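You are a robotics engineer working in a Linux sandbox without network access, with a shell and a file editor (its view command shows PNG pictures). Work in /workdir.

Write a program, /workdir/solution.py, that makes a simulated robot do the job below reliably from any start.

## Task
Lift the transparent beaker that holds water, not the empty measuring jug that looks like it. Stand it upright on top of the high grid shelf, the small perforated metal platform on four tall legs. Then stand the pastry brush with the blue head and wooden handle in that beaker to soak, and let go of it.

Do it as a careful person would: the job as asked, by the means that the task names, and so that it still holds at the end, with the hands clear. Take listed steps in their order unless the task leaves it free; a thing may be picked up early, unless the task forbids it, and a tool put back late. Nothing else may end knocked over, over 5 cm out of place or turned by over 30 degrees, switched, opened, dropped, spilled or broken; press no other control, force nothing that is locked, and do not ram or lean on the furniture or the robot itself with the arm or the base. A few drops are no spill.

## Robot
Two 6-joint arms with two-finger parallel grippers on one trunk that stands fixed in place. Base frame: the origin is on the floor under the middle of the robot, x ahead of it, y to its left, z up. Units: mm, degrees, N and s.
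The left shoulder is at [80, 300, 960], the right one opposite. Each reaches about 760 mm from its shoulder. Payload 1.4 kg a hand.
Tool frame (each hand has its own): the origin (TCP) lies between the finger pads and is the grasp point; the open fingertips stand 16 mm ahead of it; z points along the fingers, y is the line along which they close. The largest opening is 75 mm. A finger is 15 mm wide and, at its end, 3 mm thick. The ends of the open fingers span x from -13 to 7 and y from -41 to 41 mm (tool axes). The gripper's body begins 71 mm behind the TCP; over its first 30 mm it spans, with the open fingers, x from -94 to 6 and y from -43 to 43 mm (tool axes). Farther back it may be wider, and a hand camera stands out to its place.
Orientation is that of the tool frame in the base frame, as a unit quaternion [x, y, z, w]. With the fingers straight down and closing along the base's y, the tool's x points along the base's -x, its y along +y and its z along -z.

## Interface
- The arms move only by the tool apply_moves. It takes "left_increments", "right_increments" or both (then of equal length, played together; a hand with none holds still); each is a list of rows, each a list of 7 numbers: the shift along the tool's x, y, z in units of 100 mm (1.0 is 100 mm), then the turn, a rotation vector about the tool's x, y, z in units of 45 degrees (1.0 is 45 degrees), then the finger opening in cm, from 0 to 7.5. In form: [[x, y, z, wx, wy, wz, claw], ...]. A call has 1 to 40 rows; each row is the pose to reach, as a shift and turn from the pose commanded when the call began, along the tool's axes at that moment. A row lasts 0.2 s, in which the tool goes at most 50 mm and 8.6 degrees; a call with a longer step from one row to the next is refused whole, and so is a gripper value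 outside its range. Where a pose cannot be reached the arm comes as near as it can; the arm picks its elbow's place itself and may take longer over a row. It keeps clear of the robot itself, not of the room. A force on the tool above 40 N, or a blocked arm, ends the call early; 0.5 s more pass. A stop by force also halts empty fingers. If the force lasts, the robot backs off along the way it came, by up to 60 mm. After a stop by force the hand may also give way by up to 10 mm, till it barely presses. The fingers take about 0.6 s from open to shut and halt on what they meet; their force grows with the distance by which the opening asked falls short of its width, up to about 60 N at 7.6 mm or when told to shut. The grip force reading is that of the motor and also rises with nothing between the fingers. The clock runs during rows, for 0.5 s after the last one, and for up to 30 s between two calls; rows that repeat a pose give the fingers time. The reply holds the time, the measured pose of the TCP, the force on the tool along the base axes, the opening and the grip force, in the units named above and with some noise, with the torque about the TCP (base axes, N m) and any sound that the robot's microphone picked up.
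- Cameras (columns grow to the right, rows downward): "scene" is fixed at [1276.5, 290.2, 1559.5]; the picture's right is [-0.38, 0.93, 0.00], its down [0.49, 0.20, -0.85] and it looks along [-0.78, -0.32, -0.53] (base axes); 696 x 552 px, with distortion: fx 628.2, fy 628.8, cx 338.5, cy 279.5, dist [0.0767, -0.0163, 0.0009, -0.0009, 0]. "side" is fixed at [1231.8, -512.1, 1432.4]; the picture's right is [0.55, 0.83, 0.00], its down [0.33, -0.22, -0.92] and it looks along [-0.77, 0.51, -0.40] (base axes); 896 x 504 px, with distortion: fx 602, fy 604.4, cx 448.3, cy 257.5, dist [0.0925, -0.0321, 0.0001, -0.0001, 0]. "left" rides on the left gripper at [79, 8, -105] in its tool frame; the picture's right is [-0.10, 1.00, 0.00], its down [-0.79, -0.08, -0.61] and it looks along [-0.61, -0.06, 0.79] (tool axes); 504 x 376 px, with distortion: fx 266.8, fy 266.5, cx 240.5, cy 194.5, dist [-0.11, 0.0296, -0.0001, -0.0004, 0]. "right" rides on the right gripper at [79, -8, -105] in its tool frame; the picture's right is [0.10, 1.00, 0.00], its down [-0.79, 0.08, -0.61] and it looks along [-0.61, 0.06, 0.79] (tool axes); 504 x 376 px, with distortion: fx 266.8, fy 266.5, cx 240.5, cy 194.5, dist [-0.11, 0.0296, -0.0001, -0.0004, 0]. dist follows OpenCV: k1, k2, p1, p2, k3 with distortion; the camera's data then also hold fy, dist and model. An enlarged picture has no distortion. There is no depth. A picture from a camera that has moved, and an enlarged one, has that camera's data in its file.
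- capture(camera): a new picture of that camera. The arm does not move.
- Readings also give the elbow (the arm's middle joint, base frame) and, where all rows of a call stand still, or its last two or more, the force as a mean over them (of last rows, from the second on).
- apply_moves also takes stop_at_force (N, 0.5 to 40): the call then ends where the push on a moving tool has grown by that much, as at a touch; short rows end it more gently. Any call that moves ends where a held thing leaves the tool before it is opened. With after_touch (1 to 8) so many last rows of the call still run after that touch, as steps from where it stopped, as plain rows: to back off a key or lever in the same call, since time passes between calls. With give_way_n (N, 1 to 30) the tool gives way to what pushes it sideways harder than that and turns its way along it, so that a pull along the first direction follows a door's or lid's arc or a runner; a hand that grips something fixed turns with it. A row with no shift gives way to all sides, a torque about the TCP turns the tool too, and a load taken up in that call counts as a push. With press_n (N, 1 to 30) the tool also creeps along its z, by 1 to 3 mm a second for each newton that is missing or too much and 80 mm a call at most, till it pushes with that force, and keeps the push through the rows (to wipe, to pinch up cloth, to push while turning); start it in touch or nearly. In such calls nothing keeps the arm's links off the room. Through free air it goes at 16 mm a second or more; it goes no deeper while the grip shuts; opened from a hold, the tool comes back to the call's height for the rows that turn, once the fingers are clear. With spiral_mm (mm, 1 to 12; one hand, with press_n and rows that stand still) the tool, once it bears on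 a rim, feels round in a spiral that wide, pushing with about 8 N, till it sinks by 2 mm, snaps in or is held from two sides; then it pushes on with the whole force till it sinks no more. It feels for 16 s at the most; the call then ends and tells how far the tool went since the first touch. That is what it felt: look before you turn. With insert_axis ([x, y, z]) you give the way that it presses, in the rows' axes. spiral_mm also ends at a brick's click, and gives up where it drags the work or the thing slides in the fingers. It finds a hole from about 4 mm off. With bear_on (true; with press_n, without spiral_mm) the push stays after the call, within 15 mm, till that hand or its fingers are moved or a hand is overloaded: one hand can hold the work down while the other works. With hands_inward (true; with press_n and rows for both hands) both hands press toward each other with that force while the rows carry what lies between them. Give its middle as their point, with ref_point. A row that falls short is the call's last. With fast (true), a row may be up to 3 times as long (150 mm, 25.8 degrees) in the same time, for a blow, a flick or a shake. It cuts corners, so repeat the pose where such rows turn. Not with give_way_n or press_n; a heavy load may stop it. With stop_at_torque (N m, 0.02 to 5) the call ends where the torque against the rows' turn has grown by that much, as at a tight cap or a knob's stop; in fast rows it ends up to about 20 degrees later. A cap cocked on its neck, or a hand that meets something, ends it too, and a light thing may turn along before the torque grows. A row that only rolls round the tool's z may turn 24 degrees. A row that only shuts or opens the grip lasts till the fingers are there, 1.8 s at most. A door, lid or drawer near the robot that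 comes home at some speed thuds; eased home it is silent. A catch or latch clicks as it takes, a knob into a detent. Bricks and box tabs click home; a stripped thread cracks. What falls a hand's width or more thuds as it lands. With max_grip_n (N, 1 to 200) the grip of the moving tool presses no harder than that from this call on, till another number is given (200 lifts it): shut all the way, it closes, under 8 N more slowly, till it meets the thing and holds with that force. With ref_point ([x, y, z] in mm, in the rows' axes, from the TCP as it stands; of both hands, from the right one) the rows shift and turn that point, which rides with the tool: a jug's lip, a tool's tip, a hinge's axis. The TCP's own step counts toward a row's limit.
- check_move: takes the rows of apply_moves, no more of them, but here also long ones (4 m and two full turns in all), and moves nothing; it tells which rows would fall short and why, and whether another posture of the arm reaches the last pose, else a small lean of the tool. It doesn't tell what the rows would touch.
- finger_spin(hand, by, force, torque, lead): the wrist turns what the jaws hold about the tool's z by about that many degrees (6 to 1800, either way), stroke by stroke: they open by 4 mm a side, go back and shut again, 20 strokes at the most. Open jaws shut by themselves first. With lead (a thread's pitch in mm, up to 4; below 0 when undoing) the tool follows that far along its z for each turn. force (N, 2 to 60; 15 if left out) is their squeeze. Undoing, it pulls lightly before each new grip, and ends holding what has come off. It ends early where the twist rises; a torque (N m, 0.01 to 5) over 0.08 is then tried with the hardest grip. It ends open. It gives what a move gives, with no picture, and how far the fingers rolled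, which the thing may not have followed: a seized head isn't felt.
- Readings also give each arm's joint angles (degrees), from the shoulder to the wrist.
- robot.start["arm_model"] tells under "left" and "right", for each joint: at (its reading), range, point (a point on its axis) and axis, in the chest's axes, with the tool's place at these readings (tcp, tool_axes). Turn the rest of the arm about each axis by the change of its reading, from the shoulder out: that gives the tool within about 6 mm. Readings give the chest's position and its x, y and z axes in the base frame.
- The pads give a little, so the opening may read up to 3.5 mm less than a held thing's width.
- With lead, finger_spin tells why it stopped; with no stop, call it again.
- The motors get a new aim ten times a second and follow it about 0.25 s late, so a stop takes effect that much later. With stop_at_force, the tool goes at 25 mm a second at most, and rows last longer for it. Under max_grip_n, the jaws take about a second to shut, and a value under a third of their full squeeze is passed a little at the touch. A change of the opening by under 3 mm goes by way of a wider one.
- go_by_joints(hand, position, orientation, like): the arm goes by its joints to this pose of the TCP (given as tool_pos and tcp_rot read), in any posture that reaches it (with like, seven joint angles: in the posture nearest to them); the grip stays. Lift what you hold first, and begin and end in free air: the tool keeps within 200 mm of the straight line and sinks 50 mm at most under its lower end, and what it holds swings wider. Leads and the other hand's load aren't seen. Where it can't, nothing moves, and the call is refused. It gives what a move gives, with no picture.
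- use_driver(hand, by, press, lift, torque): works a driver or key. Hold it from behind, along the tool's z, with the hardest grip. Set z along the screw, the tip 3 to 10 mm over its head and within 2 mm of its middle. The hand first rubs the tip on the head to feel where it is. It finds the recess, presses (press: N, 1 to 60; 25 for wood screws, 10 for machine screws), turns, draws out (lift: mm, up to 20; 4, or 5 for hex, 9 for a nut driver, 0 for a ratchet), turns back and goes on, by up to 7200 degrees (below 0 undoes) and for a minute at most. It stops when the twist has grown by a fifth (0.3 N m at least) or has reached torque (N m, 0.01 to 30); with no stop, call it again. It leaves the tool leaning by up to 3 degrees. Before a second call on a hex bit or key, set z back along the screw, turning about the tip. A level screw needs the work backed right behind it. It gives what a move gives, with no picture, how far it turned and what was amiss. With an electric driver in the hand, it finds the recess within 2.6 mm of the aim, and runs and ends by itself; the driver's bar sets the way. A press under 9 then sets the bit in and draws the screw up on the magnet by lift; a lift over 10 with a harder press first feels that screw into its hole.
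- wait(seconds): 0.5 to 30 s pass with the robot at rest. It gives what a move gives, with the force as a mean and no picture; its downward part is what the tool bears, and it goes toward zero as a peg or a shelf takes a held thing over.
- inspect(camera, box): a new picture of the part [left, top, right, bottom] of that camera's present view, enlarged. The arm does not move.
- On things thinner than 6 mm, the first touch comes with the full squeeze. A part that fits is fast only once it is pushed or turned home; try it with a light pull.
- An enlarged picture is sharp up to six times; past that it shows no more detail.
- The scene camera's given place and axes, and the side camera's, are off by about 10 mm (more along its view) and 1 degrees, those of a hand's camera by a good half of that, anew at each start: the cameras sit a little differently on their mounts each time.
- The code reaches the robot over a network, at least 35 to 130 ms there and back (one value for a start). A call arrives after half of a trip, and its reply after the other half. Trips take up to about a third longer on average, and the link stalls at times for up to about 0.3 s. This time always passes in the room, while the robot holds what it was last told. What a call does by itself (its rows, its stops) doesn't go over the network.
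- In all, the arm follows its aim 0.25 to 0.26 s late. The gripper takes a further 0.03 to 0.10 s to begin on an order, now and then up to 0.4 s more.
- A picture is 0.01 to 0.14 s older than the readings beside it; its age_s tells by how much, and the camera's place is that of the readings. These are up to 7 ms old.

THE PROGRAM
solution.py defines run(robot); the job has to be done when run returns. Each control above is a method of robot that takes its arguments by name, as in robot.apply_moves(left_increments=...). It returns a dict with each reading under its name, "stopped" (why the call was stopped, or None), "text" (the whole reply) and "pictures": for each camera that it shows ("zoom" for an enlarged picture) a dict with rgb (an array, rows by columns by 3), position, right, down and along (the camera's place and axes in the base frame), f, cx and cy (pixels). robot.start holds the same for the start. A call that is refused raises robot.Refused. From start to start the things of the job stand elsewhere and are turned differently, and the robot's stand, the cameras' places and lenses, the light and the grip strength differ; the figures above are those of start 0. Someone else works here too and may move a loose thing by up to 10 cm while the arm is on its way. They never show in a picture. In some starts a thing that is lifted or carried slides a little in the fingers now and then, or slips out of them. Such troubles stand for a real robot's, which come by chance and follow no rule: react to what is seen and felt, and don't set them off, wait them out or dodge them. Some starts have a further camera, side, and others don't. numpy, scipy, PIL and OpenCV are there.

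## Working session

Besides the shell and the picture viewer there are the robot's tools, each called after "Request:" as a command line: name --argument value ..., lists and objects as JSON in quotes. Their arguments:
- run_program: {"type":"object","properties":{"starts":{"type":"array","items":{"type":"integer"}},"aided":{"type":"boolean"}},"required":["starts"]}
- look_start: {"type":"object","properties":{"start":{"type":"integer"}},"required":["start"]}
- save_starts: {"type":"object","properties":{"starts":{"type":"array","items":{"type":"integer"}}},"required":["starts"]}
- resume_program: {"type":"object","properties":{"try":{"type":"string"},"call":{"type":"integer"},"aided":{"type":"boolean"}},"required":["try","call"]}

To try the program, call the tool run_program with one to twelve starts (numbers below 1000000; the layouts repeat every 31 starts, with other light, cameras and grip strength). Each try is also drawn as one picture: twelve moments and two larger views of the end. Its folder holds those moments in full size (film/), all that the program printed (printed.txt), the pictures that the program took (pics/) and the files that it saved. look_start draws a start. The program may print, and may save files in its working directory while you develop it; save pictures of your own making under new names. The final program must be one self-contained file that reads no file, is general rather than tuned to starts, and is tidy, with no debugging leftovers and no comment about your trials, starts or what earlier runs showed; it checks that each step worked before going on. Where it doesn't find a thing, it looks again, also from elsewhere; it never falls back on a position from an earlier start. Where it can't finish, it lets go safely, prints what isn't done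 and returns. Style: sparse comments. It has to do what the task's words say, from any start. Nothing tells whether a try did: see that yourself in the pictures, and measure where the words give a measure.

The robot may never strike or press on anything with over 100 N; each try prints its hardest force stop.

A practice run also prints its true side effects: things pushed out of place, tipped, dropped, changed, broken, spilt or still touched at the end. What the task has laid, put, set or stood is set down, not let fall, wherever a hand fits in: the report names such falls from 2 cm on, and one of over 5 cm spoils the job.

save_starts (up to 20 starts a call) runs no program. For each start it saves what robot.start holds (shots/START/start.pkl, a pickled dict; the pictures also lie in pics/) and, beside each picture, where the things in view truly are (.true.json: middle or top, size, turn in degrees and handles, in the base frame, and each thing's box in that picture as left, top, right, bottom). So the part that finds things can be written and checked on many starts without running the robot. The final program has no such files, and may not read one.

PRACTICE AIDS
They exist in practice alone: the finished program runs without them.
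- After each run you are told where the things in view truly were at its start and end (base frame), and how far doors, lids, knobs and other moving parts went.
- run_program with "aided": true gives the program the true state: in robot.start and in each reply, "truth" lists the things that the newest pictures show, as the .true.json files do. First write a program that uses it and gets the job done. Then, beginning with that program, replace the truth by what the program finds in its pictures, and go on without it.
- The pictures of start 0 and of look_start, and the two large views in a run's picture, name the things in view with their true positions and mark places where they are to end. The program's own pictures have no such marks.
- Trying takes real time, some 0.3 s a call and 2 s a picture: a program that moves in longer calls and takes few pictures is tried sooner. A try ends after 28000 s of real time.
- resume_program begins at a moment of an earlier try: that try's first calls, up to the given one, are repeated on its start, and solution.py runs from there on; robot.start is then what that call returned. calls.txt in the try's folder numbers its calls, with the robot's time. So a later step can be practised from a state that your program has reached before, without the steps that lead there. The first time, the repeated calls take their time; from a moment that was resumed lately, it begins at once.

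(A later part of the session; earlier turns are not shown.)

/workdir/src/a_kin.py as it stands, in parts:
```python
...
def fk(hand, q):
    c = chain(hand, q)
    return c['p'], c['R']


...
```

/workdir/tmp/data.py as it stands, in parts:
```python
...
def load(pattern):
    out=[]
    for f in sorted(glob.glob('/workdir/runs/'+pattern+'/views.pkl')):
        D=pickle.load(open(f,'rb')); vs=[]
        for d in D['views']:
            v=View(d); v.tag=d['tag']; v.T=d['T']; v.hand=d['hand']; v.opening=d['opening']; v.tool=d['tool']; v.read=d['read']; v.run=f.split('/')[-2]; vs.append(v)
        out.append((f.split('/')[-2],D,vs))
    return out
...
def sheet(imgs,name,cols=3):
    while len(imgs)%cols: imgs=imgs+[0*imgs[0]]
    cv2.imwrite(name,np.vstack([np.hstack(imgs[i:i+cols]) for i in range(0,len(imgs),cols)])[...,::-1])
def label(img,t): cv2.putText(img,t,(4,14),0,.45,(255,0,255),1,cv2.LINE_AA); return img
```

```bash
cd /workdir && cat tmp/h2.py tmp/h1.py tmp/dev_common.py tmp/test_all.py tmp/data.py build.sh
```

```text
import sys; sys.path.insert(0,'/workdir/tmp')
from data import *
def cases():
    for name,i,d,p,R in pickle.load(open('/workdir/tmp/held.pkl','rb')):
        v=View.__new__(View); vars(v).update(d); yield name,i,v,Beaker(p,R)
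def hanging_match(view,p,R,blur=1.5):
    score,seen=circle_match(view,p,R,41.5,1.5)
    return beaker_match(view,p,R,blur)+.6*(score-.25*seen)
def search_hanging(view,beaker,p,R,handle):
    def rate(p,R): return hanging_match(view,p,R)
    swing,turn,slide=combos(np.arange(0,49,3),np.arange(-42,43,3) if handle else [-6,0,6],np.arange(0,21,5))
    down=R[:,1]*np.sign(np.cross(beaker.at(Beaker.MIDDLE)-p,-UP)@R[:,1])
    turned=spin(down,swing)@spin(beaker.R[:,2],turn); feet=p+apply(turned,beaker.p-p-np.outer(slide,beaker.R[:,2])); turned=turned@beaker.R
    odds=-swing/250-np.abs(turn)/400-slide/200
    ks=distinct(np.c_[swing,turn,slide],hanging_match(view,feet,turned,3.5)+odds,9,8)
    pivot=(p-beaker.p)@beaker.R
    found=[refine(rate,Beaker(feet[k],turned[k]),[4,4,5],[3,3,3],pivot) for k in ks]
    return found[np.argmax([b.rated(rate) for b in found]+odds[ks])],rate
if __name__=='__main__':
  ims=[]
  for name,i,v,held in cases():
    handle=length(held.p@held.R*[1,1,0])>75
    if handle!=(sys.argv[1]=='h'): continue
    p,R=v.tool; exp=held.carried(p,R); t=time.time()
    b,rate=search_hanging(v,exp,p,R,handle); o=refine(rate,exp,[4,4,6],[4,4,5],(p-exp.p)@exp.R)
    rel=lambda b:wrap(bearing(b.R.T@R[:,1])-90)
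    s='%s #%d op %.1f turn0 %.0f | new %.2f t%.0f turn %.0f at %s | old %.2f t%.0f'%(name[:3]+name[9:],i,v.opening,rel(exp),b.rated(rate),angle(b.R[:,2],UP),rel(b),((p-b.p)@b.R).round(),o.rated(rate),angle(o.R[:,2],UP))
    print(s,flush=True)
    if angle(b.R[:,2],UP)>9 or b.rated(rate)<.5:
        im=v.rgb.copy(); draw_cup(im,v,b); ims.append(label(im,s.split('|')[0]))
  print(len(ims),time.time()-t); sheet(ims[-12:],'tmp/m.png',3)
import sys,os; sys.path.insert(0,'/workdir/tmp')
from data import *
import glob,re
L={}
def prep(v,n):
    n%=31
    if (n,v.hand) not in L: L[n,v.hand]=Arm(Fake(n),v.hand).lens
    prepare(v,v.hand,L[n,v.hand])
def prior(v0,v):
    p,R=v0.tool
    def rate(p,R): return beaker_match(v0,p,R,1.5)
    if v0.opening>30:
        yaw=bearing(R[:,2])+np.arange(-100,101,3.); Rs=spin(UP,yaw); ps=p-Rs@[-86.5,0,70]+R[:,2]*[6,6,0]
        c=[refine(rate,Beaker(ps[k],Rs[k]),[3,3,3],[0,0,3],[-86.5,0,70]) for k in distinct(yaw[:,None],beaker_match(v0,ps,Rs,3.5),10,8)]
        b=max(c,key=lambda b:b.rated(rate)); return b.seen_from(b.at([-86.5,0,70]),R)
def cases(pats):
    for name,D,vs in sum([load(p) for p in pats],[]):
        n=int(name.split('start')[1]); S=[(i,v) for i,v in enumerate(vs) if v.tag=='sight']; held=None
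        plans=[]; plan=None; k=0
        for l in open(f'runs/{name}/printed.txt'):
            if l.startswith('plan'): plan=l
            if l.strip().startswith('sight ev'): plans.append(plan)
        for (i0,v0),(i,v),plan in zip(S,S[1:],plans[1:]):
            if v0.opening>22.5 and v.opening<22:
                prep(v0,n)
                if v0.opening>30: held=prior(v0,v)
                else:
                    gp=np.array(plan.split('[')[1].split(']')[0].split(),float); p,R=v0.tool; G=rim_grips(); d=length(G.p-gp); ks=np.flatnonzero(d<d.min()+.15)
                    c=[Beaker(0*UP,np.eye(3)).seen_from(G.p[k],G.R[k]) for k in ks]
                    held=max(c,key=lambda h:h.carried(p+R[:,2]*3-3*UP,R).rated(lambda p,R:beaker_match(v0,p,R,3)))
            elif v.opening>22: held=None
            if held and v.opening<22:
                prep(v,n); yield name,i,v,held
if __name__=='__main__':
    out=[]
    for name,i,v,held in cases(['028_*','030_*','032_*','040_*','044_*']):
        out.append((name,i,{k:x for k,x in vars(v).items() if k not in('T','gray')},held.p,held.R))
    pickle.dump(out,open('tmp/held.pkl','wb')); print(len(out))

import pickle, time
np.set_printoptions(suppress=True,linewidth=220,precision=1)
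def truth_of(r): return {t['name']: t for t in r['truth']}
def true_beaker(T):
    b=T['transparent beaker']; c=np.array(b['centre'])+13*heading(b['yaw']); c[2]=b['foot_top_z'][0]
    return Beaker(c,spin(UP,b['yaw']))
def true_brush(T):
    r=T['pastry brush']; e=heading(r['yaw'])
    return Brush(np.array(r['centre'])+103*e-.5*UP,spin(UP,r['yaw']+180))
def dump(scene,**more):
    pickle.dump(dict(views=[dict(rgb=v.rgb,position=v.p,right=v.R[:,0],down=v.R[:,1],along=v.R[:,2],f=v.f[0],fy=v.f[1],cx=v.c[0],cy=v.c[1],dist=v.dist,hand=v.arm.hand,read=v.read,opening=v.opening,tool=v.arm.true(v.read,v.arm.errors,v.load),tag=getattr(v,'tag',''),T=getattr(v,'T',None)) for v in scene.views],
        shelf=(scene.shelf.p,scene.shelf.R) if scene.shelf else None,plate=scene.plate,errors=[a.errors for a in scene.arms],**more),open('views.pkl','wb'))
def truths(sc):
    if 'truth' not in sc.robot.start: return False
    for cam in ('scene','side'):
        if cam in sc.robot.start['pictures']: sc.T.update(truth_of(sc.robot.capture(camera=cam)))
    return True
def brush_err(sc,b):
    r=sc.T['pastry brush']; c=np.array(r['centre'])+sc.off; e=unit(np.array(r['handles'][0])-np.array(r['centre']))
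    return 'err %s axis %.0f'%(((b.at([103,0,0])-c)@b.R).round(0),angle(e,b.R[:,0]))
def note(sc,tag,*a):
    if tag=='surveyed':
        if sc.T: sc.off=sc.shelf.p-sc.T['high grid shelf']['top']
        print('off',sc.off,len(sc.views)); return
    if tag=='plan':
        grip,stand=a; print('plan',grip.arm.hand,grip.opening,grip.p,'pitch',round(np.degrees(np.arcsin(-grip.R[2,2]))),round(grip.merit,1),round(grip.score,1),stand.p,round(bearing(stand.R[:,0]))); return
    if tag=='sight':
        v,b,rate,h,s=a; v.tag='sight'; old=sc.beaker or v.arm.held.carried(*v.arm.pose()); print('    sight ev %.2f handle %.2f/%.2f'%(b.rated(rate),h,s),'moved',b.p-old.p,'tilt %.0f'%angle(b.R[:,2],UP)); return
    if tag=='pick':
        k=a[0]; print('pick',k.arm.hand,'place',k.place,'pitch',k.pitch,'lean',k.lean,'twist',k.twist,'score %.1f'%k.score); return
    if tag=='handover':
        k=a[0]; print('handover',k.p,'z',k.R[:,2],'y',k.R[:,1],'at',k.brush.at([100,0,0]),'score %.1f'%k.score); return
    aided=truths(sc) if tag in ('sightb','found','foundb','dipped','final','hover','down') else False
    if tag=='confirm': print('    confirm',a[0].round(2).tolist(),a[1].p-sc.beaker.p); return
    if tag in('sightb','final'):
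        vs,old,b=a
        for v in vs: v.tag=tag; v.T=dict(sc.T,old=(old.p,old.R),seen=(b.p,b.R),beaker_seen=(sc.beaker.p,sc.beaker.R))
        print('    #%d %s %s'%(len(sc.views)-1,v.arm.hand,tag),ratings(brush_match,vs,b).round(2).tolist(),'moved',(b.at([103,0,0])-old.at([103,0,0]))@old.R,np.degrees(logm(old.R.T@b.R)).round(),brush_err(sc,b) if aided else '',b.p-sc.beaker.p if tag=='final' else ''); return
    print('   ',tag,end=' ')
    if tag=='found': print('seen',sc.beaker.at([0,0,4])-sc.off,round(bearing(sc.beaker.R[:,0])),'views',len(sc.views),end=' ')
    if tag in ('found','hover') and aided: b=sc.T['transparent beaker']; print('true',sc.T.get('beaker',{}).get('top'),b['yaw'],b['tilt'],end=' ')
    if tag=='foundb':
        print(sc.brush.at([103,0,0])-sc.off,round(bearing(sc.brush.R[:,0])),'views',len(sc.views),brush_err(sc,sc.brush) if aided else '',end=' ')
        for v in sc.views[-2:]: v.tag='foundb'; v.T=dict(sc.T,seen=(sc.brush.p,sc.brush.R))
    if tag in ('dipped','final') and aided: r=sc.T['pastry brush']; print(r['centre'],r['foot_top_z'],r['tilt'],end=' ')
    if tag=='dipped' and aided: print(brush_err(sc,a[0]),end=' ')
    if tag=='down':
        arm=min(sc.arms,key=lambda arm:arm.pose()[0][2]); p,R=arm.pose()
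        print(np.sort((p+np.array([[x,s*arm.opening/2,16] for x in(6,-11) for s in(-1,1)])@R.T)[:,2]-sc.table()),'q',arm.read.round(),'trim',arm.trim,end=' ')
    for arm in sc.arms:
        if arm.claw==0 and arm.opening>1: print(' open',arm.hand,arm.opening,end='')
    print(flush=True)
Scene.note=note
_init=Scene.__init__
def init(sc,robot):
    global SC
    _init(sc,robot); SC=sc; sc.T=truth_of(robot.start) if 'truth' in robot.start else {}; sc.T0=dict(sc.T); sc.off=np.zeros(3)
Scene.__init__=init
class Spy:
    def __init__(s,robot): s.robot=robot
    def __getattr__(s,n): return getattr(s.robot,n)
    def check_move(s,**k):
        r=s.robot.check_move(**k)
        if 'fall short' in r['text']: print('   !! check',r['text'][:150],[a.read.round().tolist() for a in SC.arms])
        return r
    def apply_moves(s,**k):
        r=s.robot.apply_moves(**k); s.r=r
        return r
LOG=[]
_send=Arm.send
def send(arm,aims,**o):
    arm.robot.r=None; old=arm.aim; was=arm.read; LOG.append((arm.hand,old,was,aims,arm.trim))
    try: _send(arm,aims,**o)
    except Trouble:
        r=arm.robot.r
        if r: print('   !! t=%.0f'%r['time'],' | '.join(l for l in r['text'].split('\n') if 'out of reach' in l)[:200],'was',was,'from',old,'to',aims[-1],len(aims),'read',arm.read,'F',r[arm.hand+'_force'],'other',arm.other.read)
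        raise
Arm.send=send
_stray=Arm.stray
def stray(arm):
    print('   !! stray',arm.hand,'read',arm.read,'want',arm.want); _stray(arm)
Arm.stray=stray
_settle=Arm.settle
def settle(arm,p,R,within=1.):
    try: _settle(arm,p,R,within)
    except Trouble:
        print('   !! settle',arm.pose()[0]-p,arm.read,arm.trim); raise
Arm.settle=settle
_run=run
def run(robot):
    try: _run(Spy(robot))
    finally: dump(SC,T=SC.T0,off=SC.off,log=LOG)
import sys,glob,pickle; sys.path.insert(0,'/workdir')
from fake import *
def cup_truth(T,off):
    b=T['transparent beaker']; c=np.array(b['centre'])+13*heading(b['yaw']); 
    if 'beaker' in T and abs(T['beaker']['yaw']-b['yaw'])<1: c=np.array(T['beaker']['top'])-4*UP
    else: c[2]-=55
    return Beaker(c+off,spin(UP,b['yaw'])),b['tilt']
def load(pattern):
    out=[]
    for f in sorted(glob.glob('/workdir/runs/'+pattern+'/views.pkl')):
        D=pickle.load(open(f,'rb')); vs=[]
        for d in D['views']:
            v=View(d); v.tag=d['tag']; v.T=d['T']; v.hand=d['hand']; v.opening=d['opening']; v.tool=d['tool']; v.read=d['read']; v.run=f.split('/')[-2]; vs.append(v)
        out.append((f.split('/')[-2],D,vs))
    return out
def draw_cup(img,v,b,s=1,col=(0,255,0)):
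    for P in (ring(55,110,np.arange(0,360,10)),ring(43,0,np.arange(0,360,15)),np.array([[-86.5,0,z] for z in range(18,110,10)])):
        for u in v.project(b.at(P)): cv2.circle(img,tuple(np.round((u+.5)*s-.5).astype(int)),1,col,-1)
def sheet(imgs,name,cols=3):
    while len(imgs)%cols: imgs=imgs+[0*imgs[0]]
    cv2.imwrite(name,np.vstack([np.hstack(imgs[i:i+cols]) for i in range(0,len(imgs),cols)])[...,::-1])
def label(img,t): cv2.putText(img,t,(4,14),0,.45,(255,0,255),1,cv2.LINE_AA); return img
#!/bin/bash
# usage: build.sh extra.py ...   (modules + extras -> solution.py)
cd /workdir; cat src/[a-x]_*.py "$@" > solution.py; python3 -m py_compile solution.py
```

```bash
cd /workdir && cut -c1-330 runs/044_start92/printed.txt; ls runs/044_start92 runs/044_start92/film
```

```text
off [0. 0. 0.] 7
    found seen [706.9   9.4 877.5] 177 views 11 
plan right 24.0 [-22.6  48.9 104.2] pitch 22 5.5 4.7 [658.9 -20.6 873.5] 132
    sight ev 0.96 handle 0.55/0.62 moved [ 4.2 -2.6  1.4] tilt 0
    sight ev 0.89 handle 0.70/0.93 moved [ 1.9 -1.3  1.9] tilt 0
    shut  open right 6.7
    raised  open right 6.5
    sight ev 0.68 handle 0.71/1.00 moved [ 4.7 -3.4  3.1] tilt 2
    hover  open right 6.3
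    borne  open right 6.1
    found seen [659.3 -20.1 878. ] 126 views 16 
plan left 24.0 [-36.7  39.  108.6] pitch 15 3.5 3.4 [659.3  24.9 874. ] 66
    sight ev 0.61 handle 0.11/0.50 moved [-1.5  0.3  0.1] tilt 0
    sight ev 0.47 handle 0.05/1.00 moved [ 5.2 -3.8  0.8] tilt 0
   !! settle [-3.2  1.  19.9] [-35.4  65.3  31.   14.5  21.    0.4] [ 0.  -0.8  0.6  1.4 -0.4 -0.1]
the left hand is held back
    found seen [645.4 -19.7 877. ] 110 views 20 
plan left 24.0 [-43.8  28.1 107.2] pitch 17 3.1 2.8 [657.4  40.3 873. ] 50
    sight ev 0.92 handle 0.55/0.55 moved [-2.9 -0.   0.5] tilt 0
    sight ev 1.15 handle 0.95/0.95 moved [ 6.8 -0.2  2.1] tilt 0
    shut  open left 4.0
    shut  open left 4.9
    raised  open left 5.0
    sight ev 0.46 handle 0.47/0.98 moved [8.9 0.5 2.5] tilt 2
    hover  open left 4.9
    borne  open left 4.9
    found seen [652.4  40.2 876.6] 62 views 25 
plan right 34.0 [-86.5   0.   70. ] pitch 25 8.3 8.3 [ 583.5 -204.8 1040.9] 55
    sight ev 1.10 handle 0.99/1.00 moved [ 4.7 -3.4  0.9] tilt 0
    sight ev 1.02 handle 1.00/1.00 moved [-0.4 -1.4  0.1] tilt 0
    shut  open right 17.5
    raised  open right 17.5
    sight ev 0.91 handle 0.59/0.60 moved [-1.   2.2  0.1] tilt 2
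    sight ev 0.91 handle 0.58/0.60 moved [0.1 0.5 0.5] tilt 2
    hover  open right 17.5
    borne  open right 17.5
    found seen [ 584.2 -204.9 1045.2] 60 views 31 
    foundb [517.5  42.6 867.6] -82 views 34  
pick left place 122.0 pitch 54.0 lean 0.0 twist 0.0 score -0.2
    #34 left sightb [-0.42] moved [ 0.1  1.2 -0. ] [ 0.  0. -0.]  
the brush is no longer where it was seen
    foundb [583.2 115.7 865.4] -81 views 38  
pick left place 122.0 pitch 45.0 lean 6.0 twist 0.0 score -1.7
    #38 left sightb [0.87] moved [-0.3  8.6  0.1] [-0.  0. -0.]  
    #39 left sightb [1.04] moved [0.8 9.6 3. ] [ 0. -0. -4.]  
   !! settle [-22.9   4.6  -1.8] [-10.3  65.8  28.9  71.3 -43.5  69. ] [-0.5  0.2  2.8 -2.8  1.1  0.4]
the left hand is held back
    foundb [559.9 128.8 864.6] -100 views 43  
pick right place 122.0 pitch 45.0 lean 0.0 twist -30.0 score -2.2
    #43 right sightb [1.54] moved [-0.4  0.3  0.9] [ 0.  0. -0.]  
    #44 right sightb [0.98] moved [0.7 2.7 0. ] [-0.  0. -3.]  
    down [ 0.6  1.9 12.2 13.4] q [40. 59. 48. 27.  4. -4.] trim [-0.1  0.5 -2.   1.1 -0.1  0.1] 
    shut  open right 15.5
    #45 left sightb [1.85] moved [-2.7  2.9 -2.3] [ 5.  0. -1.]  
handover [178.2  -0.   -4.4] z [0.2 0.  1. ] y [ 0. -1.  0.] at [ 560.    66.7 1238.1] score -2.2
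    #46 left sightb [0.82] moved [ 0.8 -2.8 -3.3] [ 0. -0.  2.]  
    #47 left sightb [0.91] moved [ 1.9 -0.  -1.6] [ 0. -1. -0.]  
    taken  open left 16.8 open right 15.5
    #48 right sightb [1.67] moved [  5.9   0.2 -15.4] [-5. -7. -0.]  
    #49 right sightb [1.67, 1.06] moved [-0.1  0.7  0.3] [0. 0. 0.]  
    confirm [1.45, 1.39] [-3.8 -2.5 -0.7]
the brush has slid too far for this posture
    #50 right sightb [1.18] moved [-8.4 -2.9  2.8] [3. 1. 1.]  
the hands cannot meet
    #51 right sightb [1.12] moved [ 0.2 -2.  -1.2] [ 4. -0.  1.]  
the hands cannot meet
    #53 right final [-0.64, -0.67] moved [-10.1   5.5  46. ] [-52. -27. -20.]  [ 8.7 14.1  6. ]
    #54 left final [-0.72, -0.52, -0.68] moved [-14.1   7.7  38.9] [-42. -36. -25.]  [29.1 24.  13.2]
    #55 right final [-0.65, -0.6, -0.75, -0.75] moved [-16.1   5.6  43.4] [-64. -29. -30.]  [21.3 19.7  8. ]
    foundb [683.7   8.1 877.9] -24 views 59  
pick right place 75.0 pitch 42.0 lean 12.0 twist 30.0 score -12.3
    #59 right sightb [1.47] moved [1.2 0.5 0.6] [-0. -0. -0.]  
    #60 right sightb [1.47] moved [ 0.3 -0.2 -0.1] [-0.  0. -1.]  
    down [13.7 26.1 26.2 38.7] q [ 30.  61.  44.  22. -10.  28.] trim [-0.1  0.2 -0.8  0.5  0.1  0.2] 
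   !! t=1691  was [ 29.8  60.6  44.3  21.9 -10.5  27.7] from [ 29.7  62.7  43.4  22.2 -10.   27.9] to [ 29.7  62.7  43.4  22.2 -10.   27.9] 7 read [ 29.7  60.9  43.5  18.5 -10.1  28. ] F [2.0, 0.9, 0.0] other [ 1.8  0.9 74.9 75.9 -2.4  1.1]
the right arm was stopped: stopped in row 1 (right hand): the held thing left the tool; the commanded pose is now the measured one
   !! stray right read [ 37.3  11.6  54.5  37.5 -38.4 -22.9] want [ 37.2   8.3  59.1  33.6 -38.4 -22.7]
the right arm is off its way
   !! t=1742  was [ 37.2  11.4  54.6  37.4 -38.4 -23. ] from [ 37.3  11.6  54.5  37.5 -38.4 -22.9] to [ 49.9  38.4  48.9  62.1 -62.5 -20.3] 25 read [ 46.6  31.4  48.9  55.9 -56.  -20.6] F [2.2, 2.4, 1.1] other [ 1.7  1.4 74.5 75.9 -2.8  0.9]
the right arm was stopped: stopped in row 16 (right hand): the held thing left the tool; the commanded pose is now the measured one
    foundb [505.6  27.5 865.2] -89 views 66  
pick left place 122.0 pitch 57.0 lean 0.0 twist 15.0 score -0.3
    #66 left sightb [0.89] moved [0.3 3.2 0.2] [ 0. -0. -0.]  
    #67 left sightb [1.3] moved [1.3 1.6 0.2] [0. 0. 0.]  
    down [-0.6 -0.1  9.   9.5] q [-26.  55.  51.  56. -26.  42.] trim [-0.1 -0.3  0.3 -0.3 -0.1  0.1] 
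    shut  open left 15.3
    #68 right sightb [1.62] moved [-8.7  3.3 -1.8] [ 4.  2. -2.]  
handover [179.4  -5.2   0. ] z [-0.1  1.  -0. ] y [0. 0. 1.] at [ 600.4   62.6 1029.4] score -1.0
    #69 right sightb [0.71] moved [-1.3 -1.1  2.9] [0. 1. 0.]  
    #70 right sightb [0.79] moved [ 1.3  2.6 -1. ] [ 0.  0. -0.]  
    taken  open left 15.3 open right 8.2
    #71 left sightb [1.48] moved [  8.6 -16.1  -1.9] [-4. -2.  3.]  
    #72 left sightb [1.32, 1.24] moved [0.7 1.9 5.2] [ 7.  0. -1.]  
    confirm [1.28, 1.41] [ 1.6  4.  -1.4]
    dipped  open right 6.6
    #74 right final [0.8, 0.7] moved [-3.1 -4.1  6.5] [-30.   3.  -9.]  [22.3  4.1 13. ]
    confirm [1.2, 1.35] [ 2.  -3.1 -0.9]
Done: the brush soaks in the beaker on the shelf.
runs/044_start92:
calls.txt
film
film.png
pics
printed.txt
solution.py
views.pkl

runs/044_start92/film:
00_0s.png
01_58s.png
02_115s.png
03_176s.png
04_300s.png
05_483s.png
06_749s.png
07_980s.png
08_1217s.png
09_1430s.png
10_1764s.png
11_2066s.png
```

```bash
cd /workdir && cut -c1-300 runs/044_start64/printed.txt; echo ------; cut -c1-260 runs/044_start70/printed.txt | head -120
```

```text
off [0. 0. 0.] 6
    found seen [774.1 -60.2 877.7] 92 views 8 
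plan right 24.0 [ 38.9  32.7 108.6] pitch 15 1.8 1.1 [714.1  -0.2 873.7] 77
    sight ev 0.59 handle 0.00/0.00 moved [ 1.2 -4.2  1.3] tilt 0
    sight ev 0.71 handle 0.00/0.00 moved [-2.4  4.3 -0.5] tilt 0
    shut  open right 5.3
   !! t=240  was [20.  68.5 26.8  8.9 11.9 -9.7] from [ 20.1  66.4  27.6   4.1  11.7 -10.8] to [ 20.1  63.7  28.6   5.1  11.6 -11.1] 9 read [ 20.   65.3  29.2   6.6  11.4 -10.7] F [-0.2, -0.1, 0.0] other [ 1.4 -8.4 81.4 66.1 -1.3 -1.9]
the right arm was stopped: stopped in row 9 (right hand): the held thing left the tool; the commanded pose is now the measured one
    found seen [767.2 -47.5 876.1] 90 views 13 
plan right 24.0 [ 37.9  35.6 108.6] pitch 15 2.6 1.9 [707.2 -62.5 872.1] 60
    sight ev 0.71 handle 0.00/0.00 moved [-2.4  0.9  3.9] tilt 0
    sight ev 0.59 handle 0.00/0.00 moved [-0.4 -0.4  0.2] tilt 0
    shut  open right 5.5
    raised  open right 5.3
    sight ev 0.72 handle 0.00/0.00 moved [-0.1 -0.6  1.1] tilt 1
    hover  open right 5.4
    borne  open right 5.4
    found seen [710.6 -62.  877.2] 62 views 18 
plan right 24.0 [ 22.1  49.  105.8] pitch 20 5.0 4.7 [710.6 -17.  873.2] 47
    sight ev 0.75 handle 0.00/0.00 moved [-2.3 -1.8  2.7] tilt 0
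    sight ev 0.66 handle 0.00/0.00 moved [-0.1  2.7  0.6] tilt 0
    shut  open right 5.5
    raised  open right 5.5
    sight ev 0.64 handle 0.00/0.00 moved [ 3.9  1.1 -0.3] tilt 1
    hover  open right 5.5
    borne  open right 5.5
    found seen [709.4 -14.5 878.7] 54 views 23 
plan right 34.0 [-86.5   0.   70. ] pitch 25 8.5 8.5 [ 629.4 -252.9 1042.3] 45
    sight ev 0.86 handle 1.00/1.00 moved [ 2.3 -0.   1.1] tilt 0
    sight ev 0.85 handle 1.00/1.00 moved [-1.2  0.7  0.9] tilt 0
    shut  open right 20.7
    raised  open right 18.2
    sight ev 0.36 handle 0.60/0.60 moved [5.1 3.  6.2] tilt 5
    hover  open right 18.1
    borne  open right 18.1
the beaker is not held well
    found seen [727.9 -36.  878.7] 39 views 28 
plan right 34.0 [-86.5   0.   70. ] pitch 25 8.9 8.9 [ 629.3 -252.8 1042.2] 30
    sight ev 0.60 handle 1.00/1.00 moved [1.1 0.3 0.9] tilt 0
    sight ev 0.71 handle 1.00/1.00 moved [2.3 0.1 0.8] tilt 0
    shut  open right 19.0
    raised  open right 19.0
    sight ev 0.44 handle 0.59/0.60 moved [ 5.1 -4.2  1.2] tilt 3
    sight ev 0.20 handle 0.39/0.55 moved [ 5.4 -5.1  8.9] tilt 8
    hover  open right 16.0
    borne  open right 16.0
Not done: standing the beaker on the shelf and standing the brush in the beaker, because the beaker of water was not found.
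------
off [0. 0. 0.] 7
    found seen [716.4 -22.4 876.2] 176 views 9 
plan right 24.0 [ 32.  -43.  108.6] pitch 15 3.2 3.2 [716.4 -37.4 872.2] 161
    sight ev 0.70 handle 0.46/0.50 moved [-0.6  1.2  0.2] tilt 0
    sight ev 0.68 handle 0.51/0.80 moved [-0.1  1.1  0.6] tilt 0
    shut  open right 5.7
   !! t=252  was [ 27.6  48.8  63.1 -14.    4.5  -5. ] from [ 27.6  48.   61.4 -17.6   4.6  -5.7] to [ 28.   45.5  60.9 -16.    3.9  -5.6] 12 read [ 27.7  48.7  62.2 -10.1   4.6  -4.6] F [-0.9, -0.5, -1.1] other [ 1.8 -1.4 76.8 72.8 -3.3  3.6]
    sight ev 0.59 handle 0.63/0.80 moved [0.3 5.9 1.1] tilt 4
    hover  open right 5.6
   !! t=268  was [ 28.2  47.6  65.9 -17.9   3.2  -7.7] from [ 28.3  46.1  65.  -18.5   3.   -8.4] to [ 28.3  46.7  65.1 -18.6   3.   -8.4] 26 read [ 28.2  47.9  66.3 -15.6   3.3  -7. ] F [-0.2, -0.4, -0.9] other [ 1.8 -1.4 76.8 72.8 -3.3  3.6]
the right arm was stopped: stopped in row 26 (right hand): the arm was blocked; the commanded pose is now the measured one
   !! stray right read [25.5 22.  71.4 34.7 -1.6 13.7] want [25.3 24.4 67.6 39.3 -1.  14.3]
the right arm is off its way
    found seen [715.8 -17.4 877.2] 177 views 18 
plan right 24.0 [ 31.  -44.  104.2] pitch 22 5.4 5.4 [703.8 -32.4 873.2] 162
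    sight ev 0.64 handle 0.37/0.50 moved [-2.3  1.2  0.3] tilt 0
    sight ev 0.65 handle 0.66/1.00 moved [2.3 1.2 1.2] tilt 0
    shut  open right 7.0
   !! t=462  was [27.5 52.7 48.6  3.3  6.1 -6.8] from [27.6 52.4 47.5 -0.4  6.7 -7.8] to [27.6 50.  47.1  1.   6.6 -8.1] 9 read [27.4 52.2 48.3  7.1  6.3 -6.2] F [-0.4, 0.1, -1.3] other [ 1.5 -1.6 76.7 73.  -3.   3.1]
    sight ev 0.77 handle 0.84/1.00 moved [4.1 8.1 1.9] tilt 3
    hover  open right 6.1
    borne  open right 6.1
the right arm was stopped: stopped in row 9 (right hand): the arm was blocked; the commanded pose is now the measured one
   !! stray right read [ 27.7  36.   64.6 -10.6  -2.9 -18.2] want [ 27.8  37.1  62.7  -6.4  -3.  -17.8]
the right arm is off its way
    found seen [719.3 -12.8 877.9] 180 views 24 
plan right 24.0 [ 31.  -44.  104.2] pitch 22 5.4 5.2 [707.3 -42.8 873.9] 165
    sight ev 0.65 handle 0.42/0.50 moved [-2.9  0.8  0.5] tilt 0
    sight ev 0.62 handle 0.66/1.00 moved [2.4 0.6 0.5] tilt 0
    shut  open right 6.9
   !! t=660  was [27.3 53.9 46.6  3.8  8.2 -8.1] from [27.3 53.6 45.4  0.7  8.6 -8.5] to [27.3 51.2 45.   2.1  8.4 -8.8] 9 read [27.2 53.3 46.6  7.9  8.4 -7.7] F [-1.1, -1.2, -1.6] other [ 1.9 -1.5 76.8 72.7 -3.5  3.1]
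    sight ev 0.70 handle 0.84/1.00 moved [1.5 6.8 1.4] tilt 2
   !! t=665  was [27.3 53.3 46.7  7.8  8.3 -7.8] from [27.2 53.3 46.6  7.9  8.4 -7.7] to [ 28.   52.7  46.6   2.9   6.4 -10.7] 9 read [27.8 54.  48.2  6.3  7.1 -9.6] F [-0.8, -0.2, -1.0] other [ 1.9 -1.5 76.8 72.7 -3.5  3.1]
the right arm was stopped: stopped in row 9 (right hand): the arm was blocked; the commanded pose is now the measured one
   !! stray right read [29.7 28.6 66.1 32.3 -7.  29.3] want [29.6 31.3 61.2 38.1 -6.4 30.2]
the right arm is off its way
    found seen [711.6 -15.4 877.6] 176 views 31 
plan right 24.0 [ 32.  -43.  108.6] pitch 15 3.2 3.2 [711.6 -45.4 873.6] 161
    sight ev 0.78 handle 0.35/0.50 moved [-0.7  0.3  0.5] tilt 0
    sight ev 0.67 handle 0.48/0.80 moved [-0.1  2.3 -0.5] tilt 0
    shut  open right 5.9
   !! t=815  was [ 28.2  47.9  64.4 -14.1   5.3  -5.1] from [ 28.1  47.4  62.4 -17.9   5.8  -6. ] to [ 28.2  44.8  62.3 -16.5   5.6  -6.3] 9 read [ 28.2  46.8  64.5 -10.4   5.3  -4.4] F [-0.3, 0.0, -0.9] other [ 1.6 -1.5 76.7 72.7 -3.   3. ]
    sight ev 0.63 handle 0.64/0.80 moved [-1.8  5.8  0.4] tilt 4
    hover  open right 5.5
    borne  open right 5.5
the right arm was stopped: stopped in row 9 (right hand): the arm was blocked; the commanded pose is now the measured one
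   !! stray right read [ 30.7  26.9  79.5  -8.4  -5.3 -91.1] want [ 30.5  28.3  77.2  -3.9  -5.3 -90.5]
the right arm is off its way
    found seen [724.5 -11.2 876.6] -179 views 36 
plan right 24.0 [ 27.5 -46.2 105.8] pitch 20 5.0 4.8 [712.5 -41.2 872.6] 166
    sight ev 0.75 handle 0.45/0.55 moved [-1.7  4.   1. ] tilt 0
    sight ev 0.71 handle 0.58/1.00 moved [1.9 2.9 0.7] tilt 0
    shut  open right 6.0
   !! t=983  was [28.7 56.1 47.   1.3  4.3 -5.3] from [28.8 57.1 45.7  1.8  5.2 -4.6] to [28.6 55.4 43.9 -2.4  4.1 -6.2] 12 read [28.5 56.1 46.8  1.9  4.3 -5.4] F [-0.7, -0.2, 0.1] other [ 1.9 -1.2 76.4 72.9 -3.5  3.3]
    sight ev 0.64 handle 0.73/1.00 moved [3.3 3.2 2.2] tilt 1
    hover  open right 6.0
   !! t=992  was [28.7 56.  47.4 -0.2  4.1 -5.8] from [28.9 55.3 46.4 -3.   3.9 -6.6] to [28.9 55.3 46.3 -3.   3.9 -6.6] 19 read [28.7 56.2 47.1  0.7  4.2 -5.5] F [0.4, -0.8, 0.4] other [ 1.9 -1.3 76.4 72.9 -3.5  3.3]
the right arm was stopped: stopped in row 19 (right hand): the arm was blocked; the commanded pose is now the measured one
    found seen [721.2  -5.2 876.8] -178 views 43 
plan right 24.0 [ 27.5 -46.2 105.8] pitch 20 5.0 4.9 [709.2 -35.2 872.8] 167
    sight ev 0.72 handle 0.40/0.50 moved [-1.2  0.8 -0. ] tilt 0
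    sight ev 0.82 handle 0.68/1.00 moved [2.8 4.  1.8] tilt 0
    shut  open right 6.7
   !! t=1182  was [28.9 55.4 45.9 -0.1  4.6 -5.9] from [28.9 55.2 44.1 -2.4  4.7 -6.5] to [28.9 52.7 43.8 -1.   4.5 -6.8] 9 read [28.9 55.5 45.4  4.2  4.8 -5.2] F [0.5, 1.0, -1.3] other [ 1.7 -1.4 76.6 72.8 -3.2  3.5]
    sight ev 0.72 handle 0.79/1.00 moved [3.3 4.3 2.7] tilt 2
    hover  open right 6.5
   !! t=1197  was [29.  55.6 46.9 -1.9  4.7 -6.5] from [29.  54.3 45.8 -2.2  4.5 -6.8] to [29.  54.6 46.6 -3.   4.5 -6.8] 22 read [28.9 56.  47.7 -0.1  4.7 -5.9] F [0.4, 0.6, -0.8] other [ 1.7 -1.4 76.7 72.8 -3.1  3.4]
the right arm was stopped: stopped in row 22 (right hand): the arm was blocked; the commanded pose is now the measured one
   !! stray right read [ 33.2  25.7  67.   39.2 -20.9  -4.7] want [ 33.   28.5  62.   44.7 -20.4  -4.2]
the right arm is off its way
    found seen [717.8   2.  877.4] -178 views 49 
plan left 24.0 [ 24.1  47.9 108.6] pitch 15 3.4 3.3 [705.8 -28.  873.4] 152
    sight ev 0.79 handle 0.51/0.60 moved [ 2.1 -0.6  1.5] tilt 0
    sight ev 1.03 handle 0.68/0.90 moved [ 0.5 -0.4 -0.6] tilt 0
    shut  open left 6.3
    raised  open left 5.9
    sight ev 0.65 handle 0.88/1.00 moved [ 1.3 -6.3 -0.3] tilt 2
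    hover  open left 5.9
    borne  open left 5.9
    found seen [703.7 -24.7 876.6] 151 views 55 
plan left 24.0 [  0.1  50.8 108.6] pitch 15 1.8 1.5 [715.7 -39.7 872.6] 121
    sight ev 0.79 handle 0.53/0.66 moved [-1.4 -1.1  1.2] tilt 0
    sight ev 0.81 handle 0.71/1.00 moved [0.6 0.6 0.1] tilt 0
    shut  open left 5.2
    raised  open left 5.3
    sight ev 0.76 handle 0.89/1.00 moved [ 2.7 -0.4 -0.8] tilt 5
    hover  open left 5.3
    borne  open left 5.1
    found seen [718.4 -42.9 876. ] 133 views 60 
plan right 24.0 [ 46.9 -26.3 105.8] pitch 20 4.7 4.3 [706.4 -42.9 872. ] 133
    sight ev 0.87 handle 0.30/0.50 moved [1.5 3.9 3.6] tilt 0
    sight ev 0.77 handle 0.48/0.75 moved [ 2.9 -0.6 -1.4] tilt 0
    shut  open right 3.9
    shut  open right 6.4
   !! t=1686  was [ 29.8  56.4  46.    0.3 -12.8   0.1] from [ 29.7  55.5  44.2  -2.  -12.8  -0. ] to [ 29.8  53.   44.   -0.5 -13.2  -0.3] 9 read [ 29.8  55.   46.2   4.  -12.7   1.1] F [-0.6, 0.0, -1.1] other [ 1.8 -1.4 76.6 72.7 -3.1  3.2]
    sight ev 0.52 handle -0.01/0.40 moved [-4.6  2.2 -8.5] tilt 4
   !! t=1695  was [ 29.8  55.   46.3   4.  -12.7   1.1] from [ 29.8  55.   46.2   4.  -12.7   1.1] to [ 30.3  51.8  48.7  -4.9 -14.3  -2.1] 26 read [ 30.2  53.8  50.4  -1.2 -13.9  -0.7] F [-0.3, -1.3, -1.6] other [ 1.8 -1.4 76.6 72.7 -3.1  3.2]
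the right arm was stopped: stopped in row 26 (right hand): the arm was blocked; the commanded pose is now the measured one
   !! stray right read [ 29.5  29.6  65.3  19.6 -13.7  99.4] want [ 29.5  31.5  62.   24.1 -13.5 100.1]
the right arm is off its way
    found seen [720.  -39.7 876.2] 146 views 66 
plan right 24.0 [ 41.6 -34.  105.8] pitch 20 4.9 4.8 [708.  -39.7 872.2] 146
    sight ev 0.84 handle 0.45/0.50 moved [-0.9  2.   0.8] tilt 0
    sight ev 0.65 handle 0.56/0.85 moved [1.6 1.4 0.8] tilt 0
    shut  open right 6.6
   !! t=1828  was [ 30.   55.8  48.    0.7 -12.4   0.4] from [ 30.   57.9  46.3   1.6 -11.9  -0. ] to [ 30.   55.   44.7  -2.  -12.4  -0.1] 12 read [ 29.9  55.5  47.    2.4 -12.1   1.1] F [-1.6, -0.8, -1.2] other [ 1.8 -1.9 77.2 72.6 -3.3  3.2]
    sight ev 0.77 handle 0.69/0.85 moved [-0.1  6.2 -1.3] tilt 3
    hover  open right 6.4
    borne  open right 6.5
the right arm was stopped: stopped in row 12 (right hand): the arm was blocked; the commanded pose is now the measured one
    found seen [726.3 -31.2 875.7] 144 views 72 
plan right 24.0 [ 46.9 -26.3 105.8] pitch 20 4.7 4.7 [ 631.3 -201.5 1040.6] 135
    sight ev 0.56 handle 0.20/0.50 moved [0.4 3.1 2.3] tilt 0
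    sight ev 0.69 handle 0.63/0.85 moved [0.8 2.3 1.5] tilt 0
    shut  open right 4.0
    shut  open right 5.3
   !! t=2027  was [27.9 54.6 48.  -1.3  0.3 -4.2] from [27.9 54.1 46.6 -3.7  0.1 -4.8] to [28.1 49.5 45.4  0.7 -0.2 -5. ] 17 read [28.  51.5 47.7  5.1  0.2 -3.5] F [-1.0, -0.8, -1.0] other [ 1.9 -1.5 75.9 72.9 -3.   3.1]
    sight ev 0.58 handle 0.37/0.75 moved [ 0.8  4.  -5.8] tilt 4
    hover  open right 3.6
    borne  open right 4.0
```

```bash
cd /workdir && python - <<'E'
import pickle,sys
sys.path.insert(0,'tmp')
from data import *
(name,D,vs),=load('044_start92')
ims=[label(vs[i].rgb.copy(),'#%d %s'%(i,vs[i].hand)) for i in range(48,60)]
sheet(ims,'tmp/m.png',4)
E
grep -n capture runs/044_start92/calls.txt | sed -n '49,56p'; head -5 runs/044_start92/calls.txt
```

```text
734:734 1422.0 s capture
740:740 1438.0 s capture
744:744 1442.7 s capture
748:748 1448.0 s capture
768:768 1500.1 s capture
776:776 1521.4 s capture
784:784 1538.0 s capture
794:794 1562.1 s capture
1 0.2 s check_move
2 5.2 s apply_moves
3 5.4 s check_move
4 8.0 s apply_moves
5 8.0 s check_move
```

View /workdir/tmp/m.png

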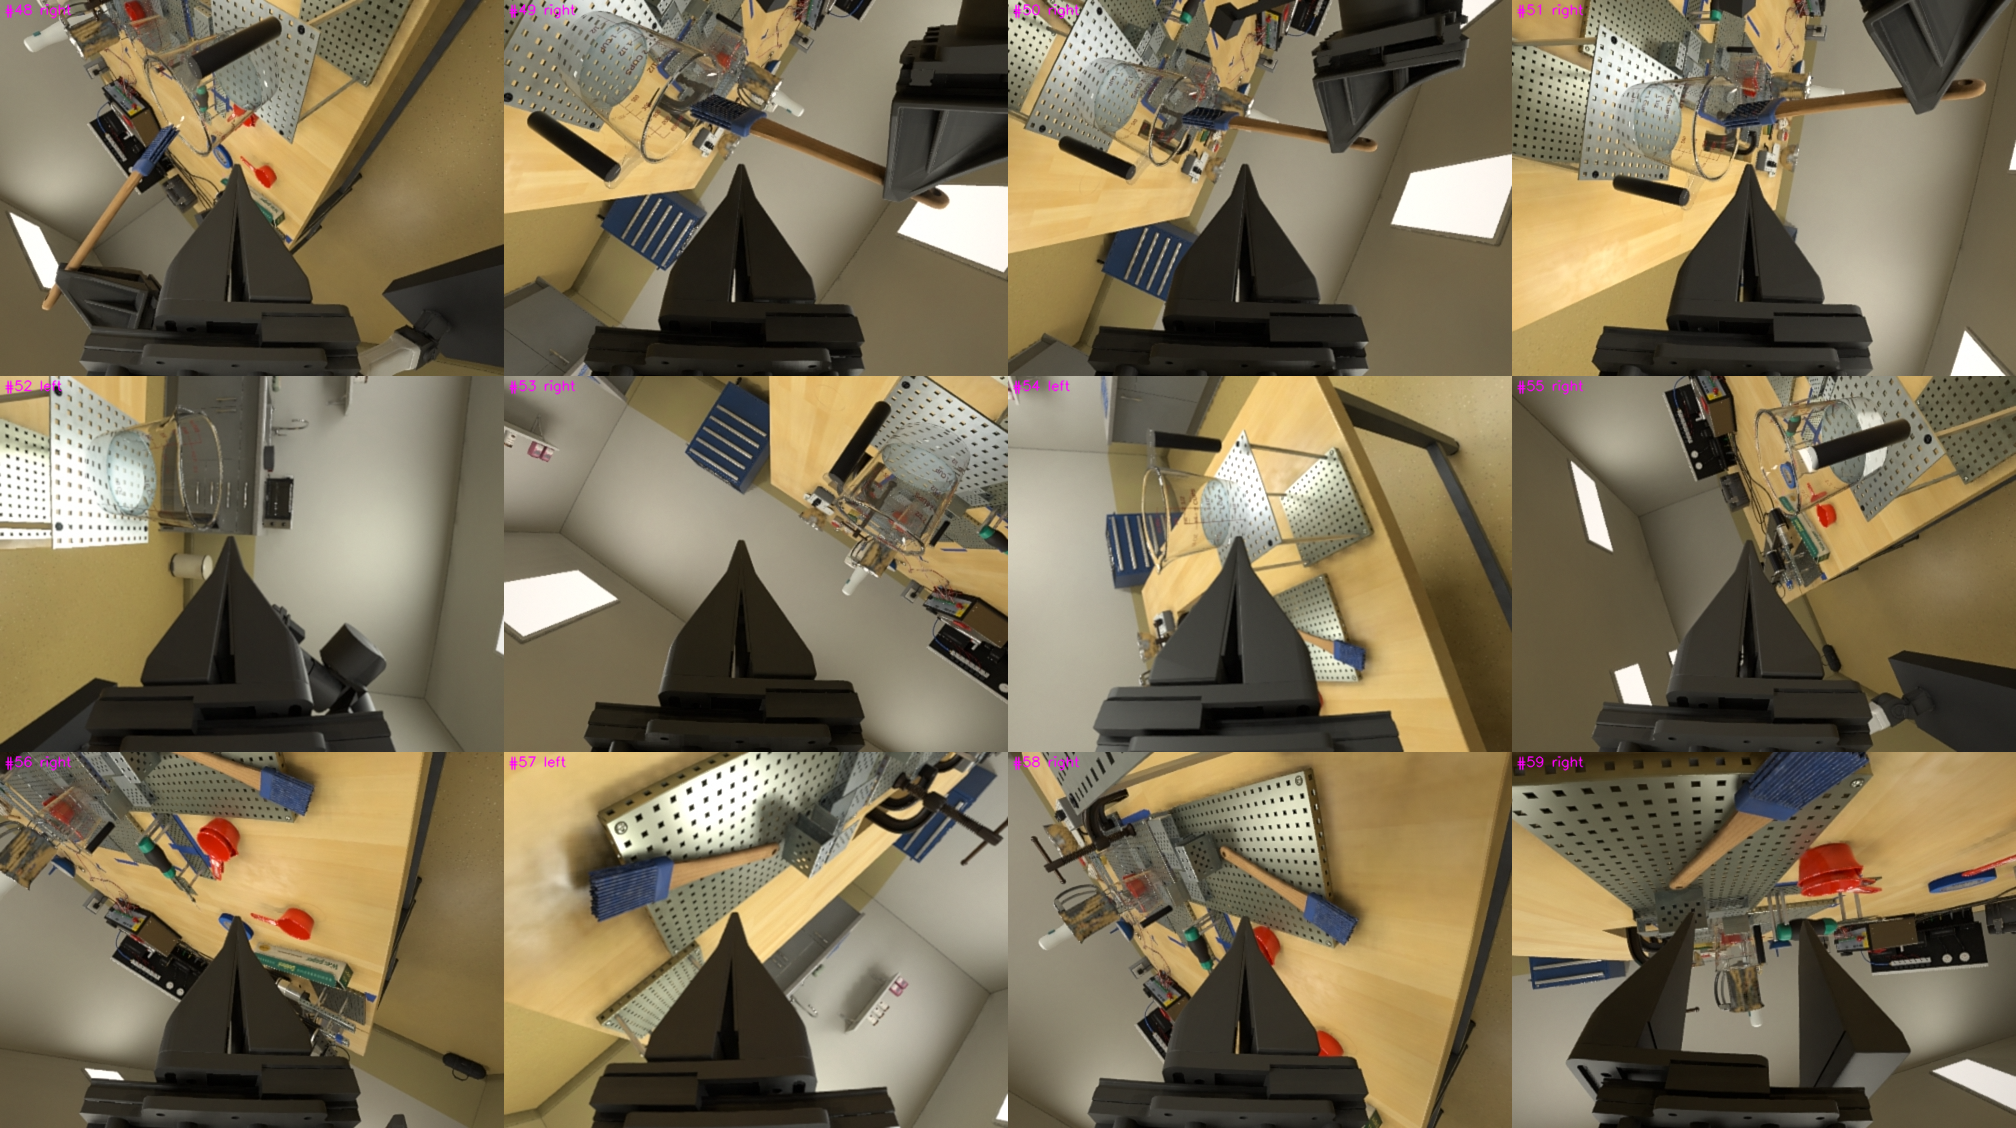

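```bash
cd /workdir && sed -n '748,770p' runs/044_start92/calls.txt | tr '\n' ';'; echo; python - <<'E'
import pickle,sys
sys.path.insert(0,'tmp')
from data import *
np.set_printoptions(suppress=True,linewidth=220,precision=1)
(name,D,vs),=load('044_start92')
calls=[l.split() for l in open('runs/044_start92/calls.txt')]
mv=[int(c[0]) for c in calls if c[3]=='apply_moves']
print(len(mv),len(D['log']))
for n,(hand,old,was,aims,trim) in zip(mv,D['log']):
    if 745<n<770:
        p,R=fk(hand,aims[-1]); print(n,hand,len(aims),fk(hand,was)[0],'->',p,R[:,2].round(2),aims[-1])
E
```

```text
748 1448.0 s capture;749 1448.7 s check_move;750 1453.3 s apply_moves;751 1453.3 s check_move;752 1458.5 s apply_moves;753 1458.7 s check_move;754 1463.0 s apply_moves;755 1463.1 s check_move;756 1471.2 s apply_moves;757 1471.3 s check_move;758 1475.2 s apply_moves;759 1475.3 s check_move;760 1481.4 s apply_moves;761 1483.6 s apply_moves;762 1483.6 s check_move;763 1488.4 s apply_moves;764 1488.5 s check_move;765 1496.9 s apply_moves;766 1499.0 s apply_moves;767 1500.0 s wait;768 1500.1 s capture;769 1500.4 s check_move;770 1507.4 s apply_moves;
463 463
746 right 14 [ 391.6 -254.8 1277.2] -> [ 436.9 -250.5 1247. ] [ 0.8  0.5 -0.3] [-15.7  -7.7  86.3  38.8  46.1  76.7]
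750 right 20 [ 433.3 -250.4 1250. ] -> [ 421.9 -258.5 1170.6] [ 0.8  0.3 -0.6] [-6.8 -7.  82.7 54.9 21.  36.7]
752 right 23 [ 420.4 -259.2 1171. ] -> [ 381.2 -294.8 1130.8] [ 0.6 -0.  -0.8] [ 0.9 -6.3 80.1 68.6 -0.6  2.8]
754 left 19 [ 564.7 -168.6 1303.1] -> [ 510.2 -146.5 1383.2] [ 0.6 -0.5  0.6] [-48.4  42.1  37.2 -29.6   8.   23.1]
756 left 38 [ 517.2 -152.5 1367.3] -> [ 679.8   42.9 1074.5] [1.  0.1 0.2] [-34.3  54.5  63.  -40.1  39.3  66.1]
758 left 17 [ 677.6   40.3 1083.2] -> [649.5  71.8 950.5] [ 1.   0.2 -0. ] [-35.3  58.6  75.6 -40.5  48.9  77.9]
760 left 28 [650.9  73.4 957.1] -> [650.8  70.2 893.2] [ 1.   0.2 -0. ] [-35.3  67.2  73.7 -47.9  48.9  77.9]
761 left 7 [651.   71.4 900.8] -> [650.8  70.2 893.2] [ 1.   0.2 -0. ] [-35.3  67.2  73.7 -47.9  48.9  77.9]
763 left 21 [651.2  71.2 899.7] -> [650.   70.2 966.8] [ 1.   0.2 -0. ] [-35.4  57.4  74.9 -39.8  49.1  78.7]
765 left 39 [649.6  72.9 952.5] -> [ 534.7  -55.5 1197.1] [ 0.5 -0.8 -0.3] [-33.5  21.7  66.7  20.2 -26.3  94.2]
766 left 7 [ 538.1  -57.6 1188.8] -> [ 534.7  -55.5 1197.1] [ 0.5 -0.8 -0.3] [-33.5  21.7  66.7  20.2 -26.3  94.2]
```

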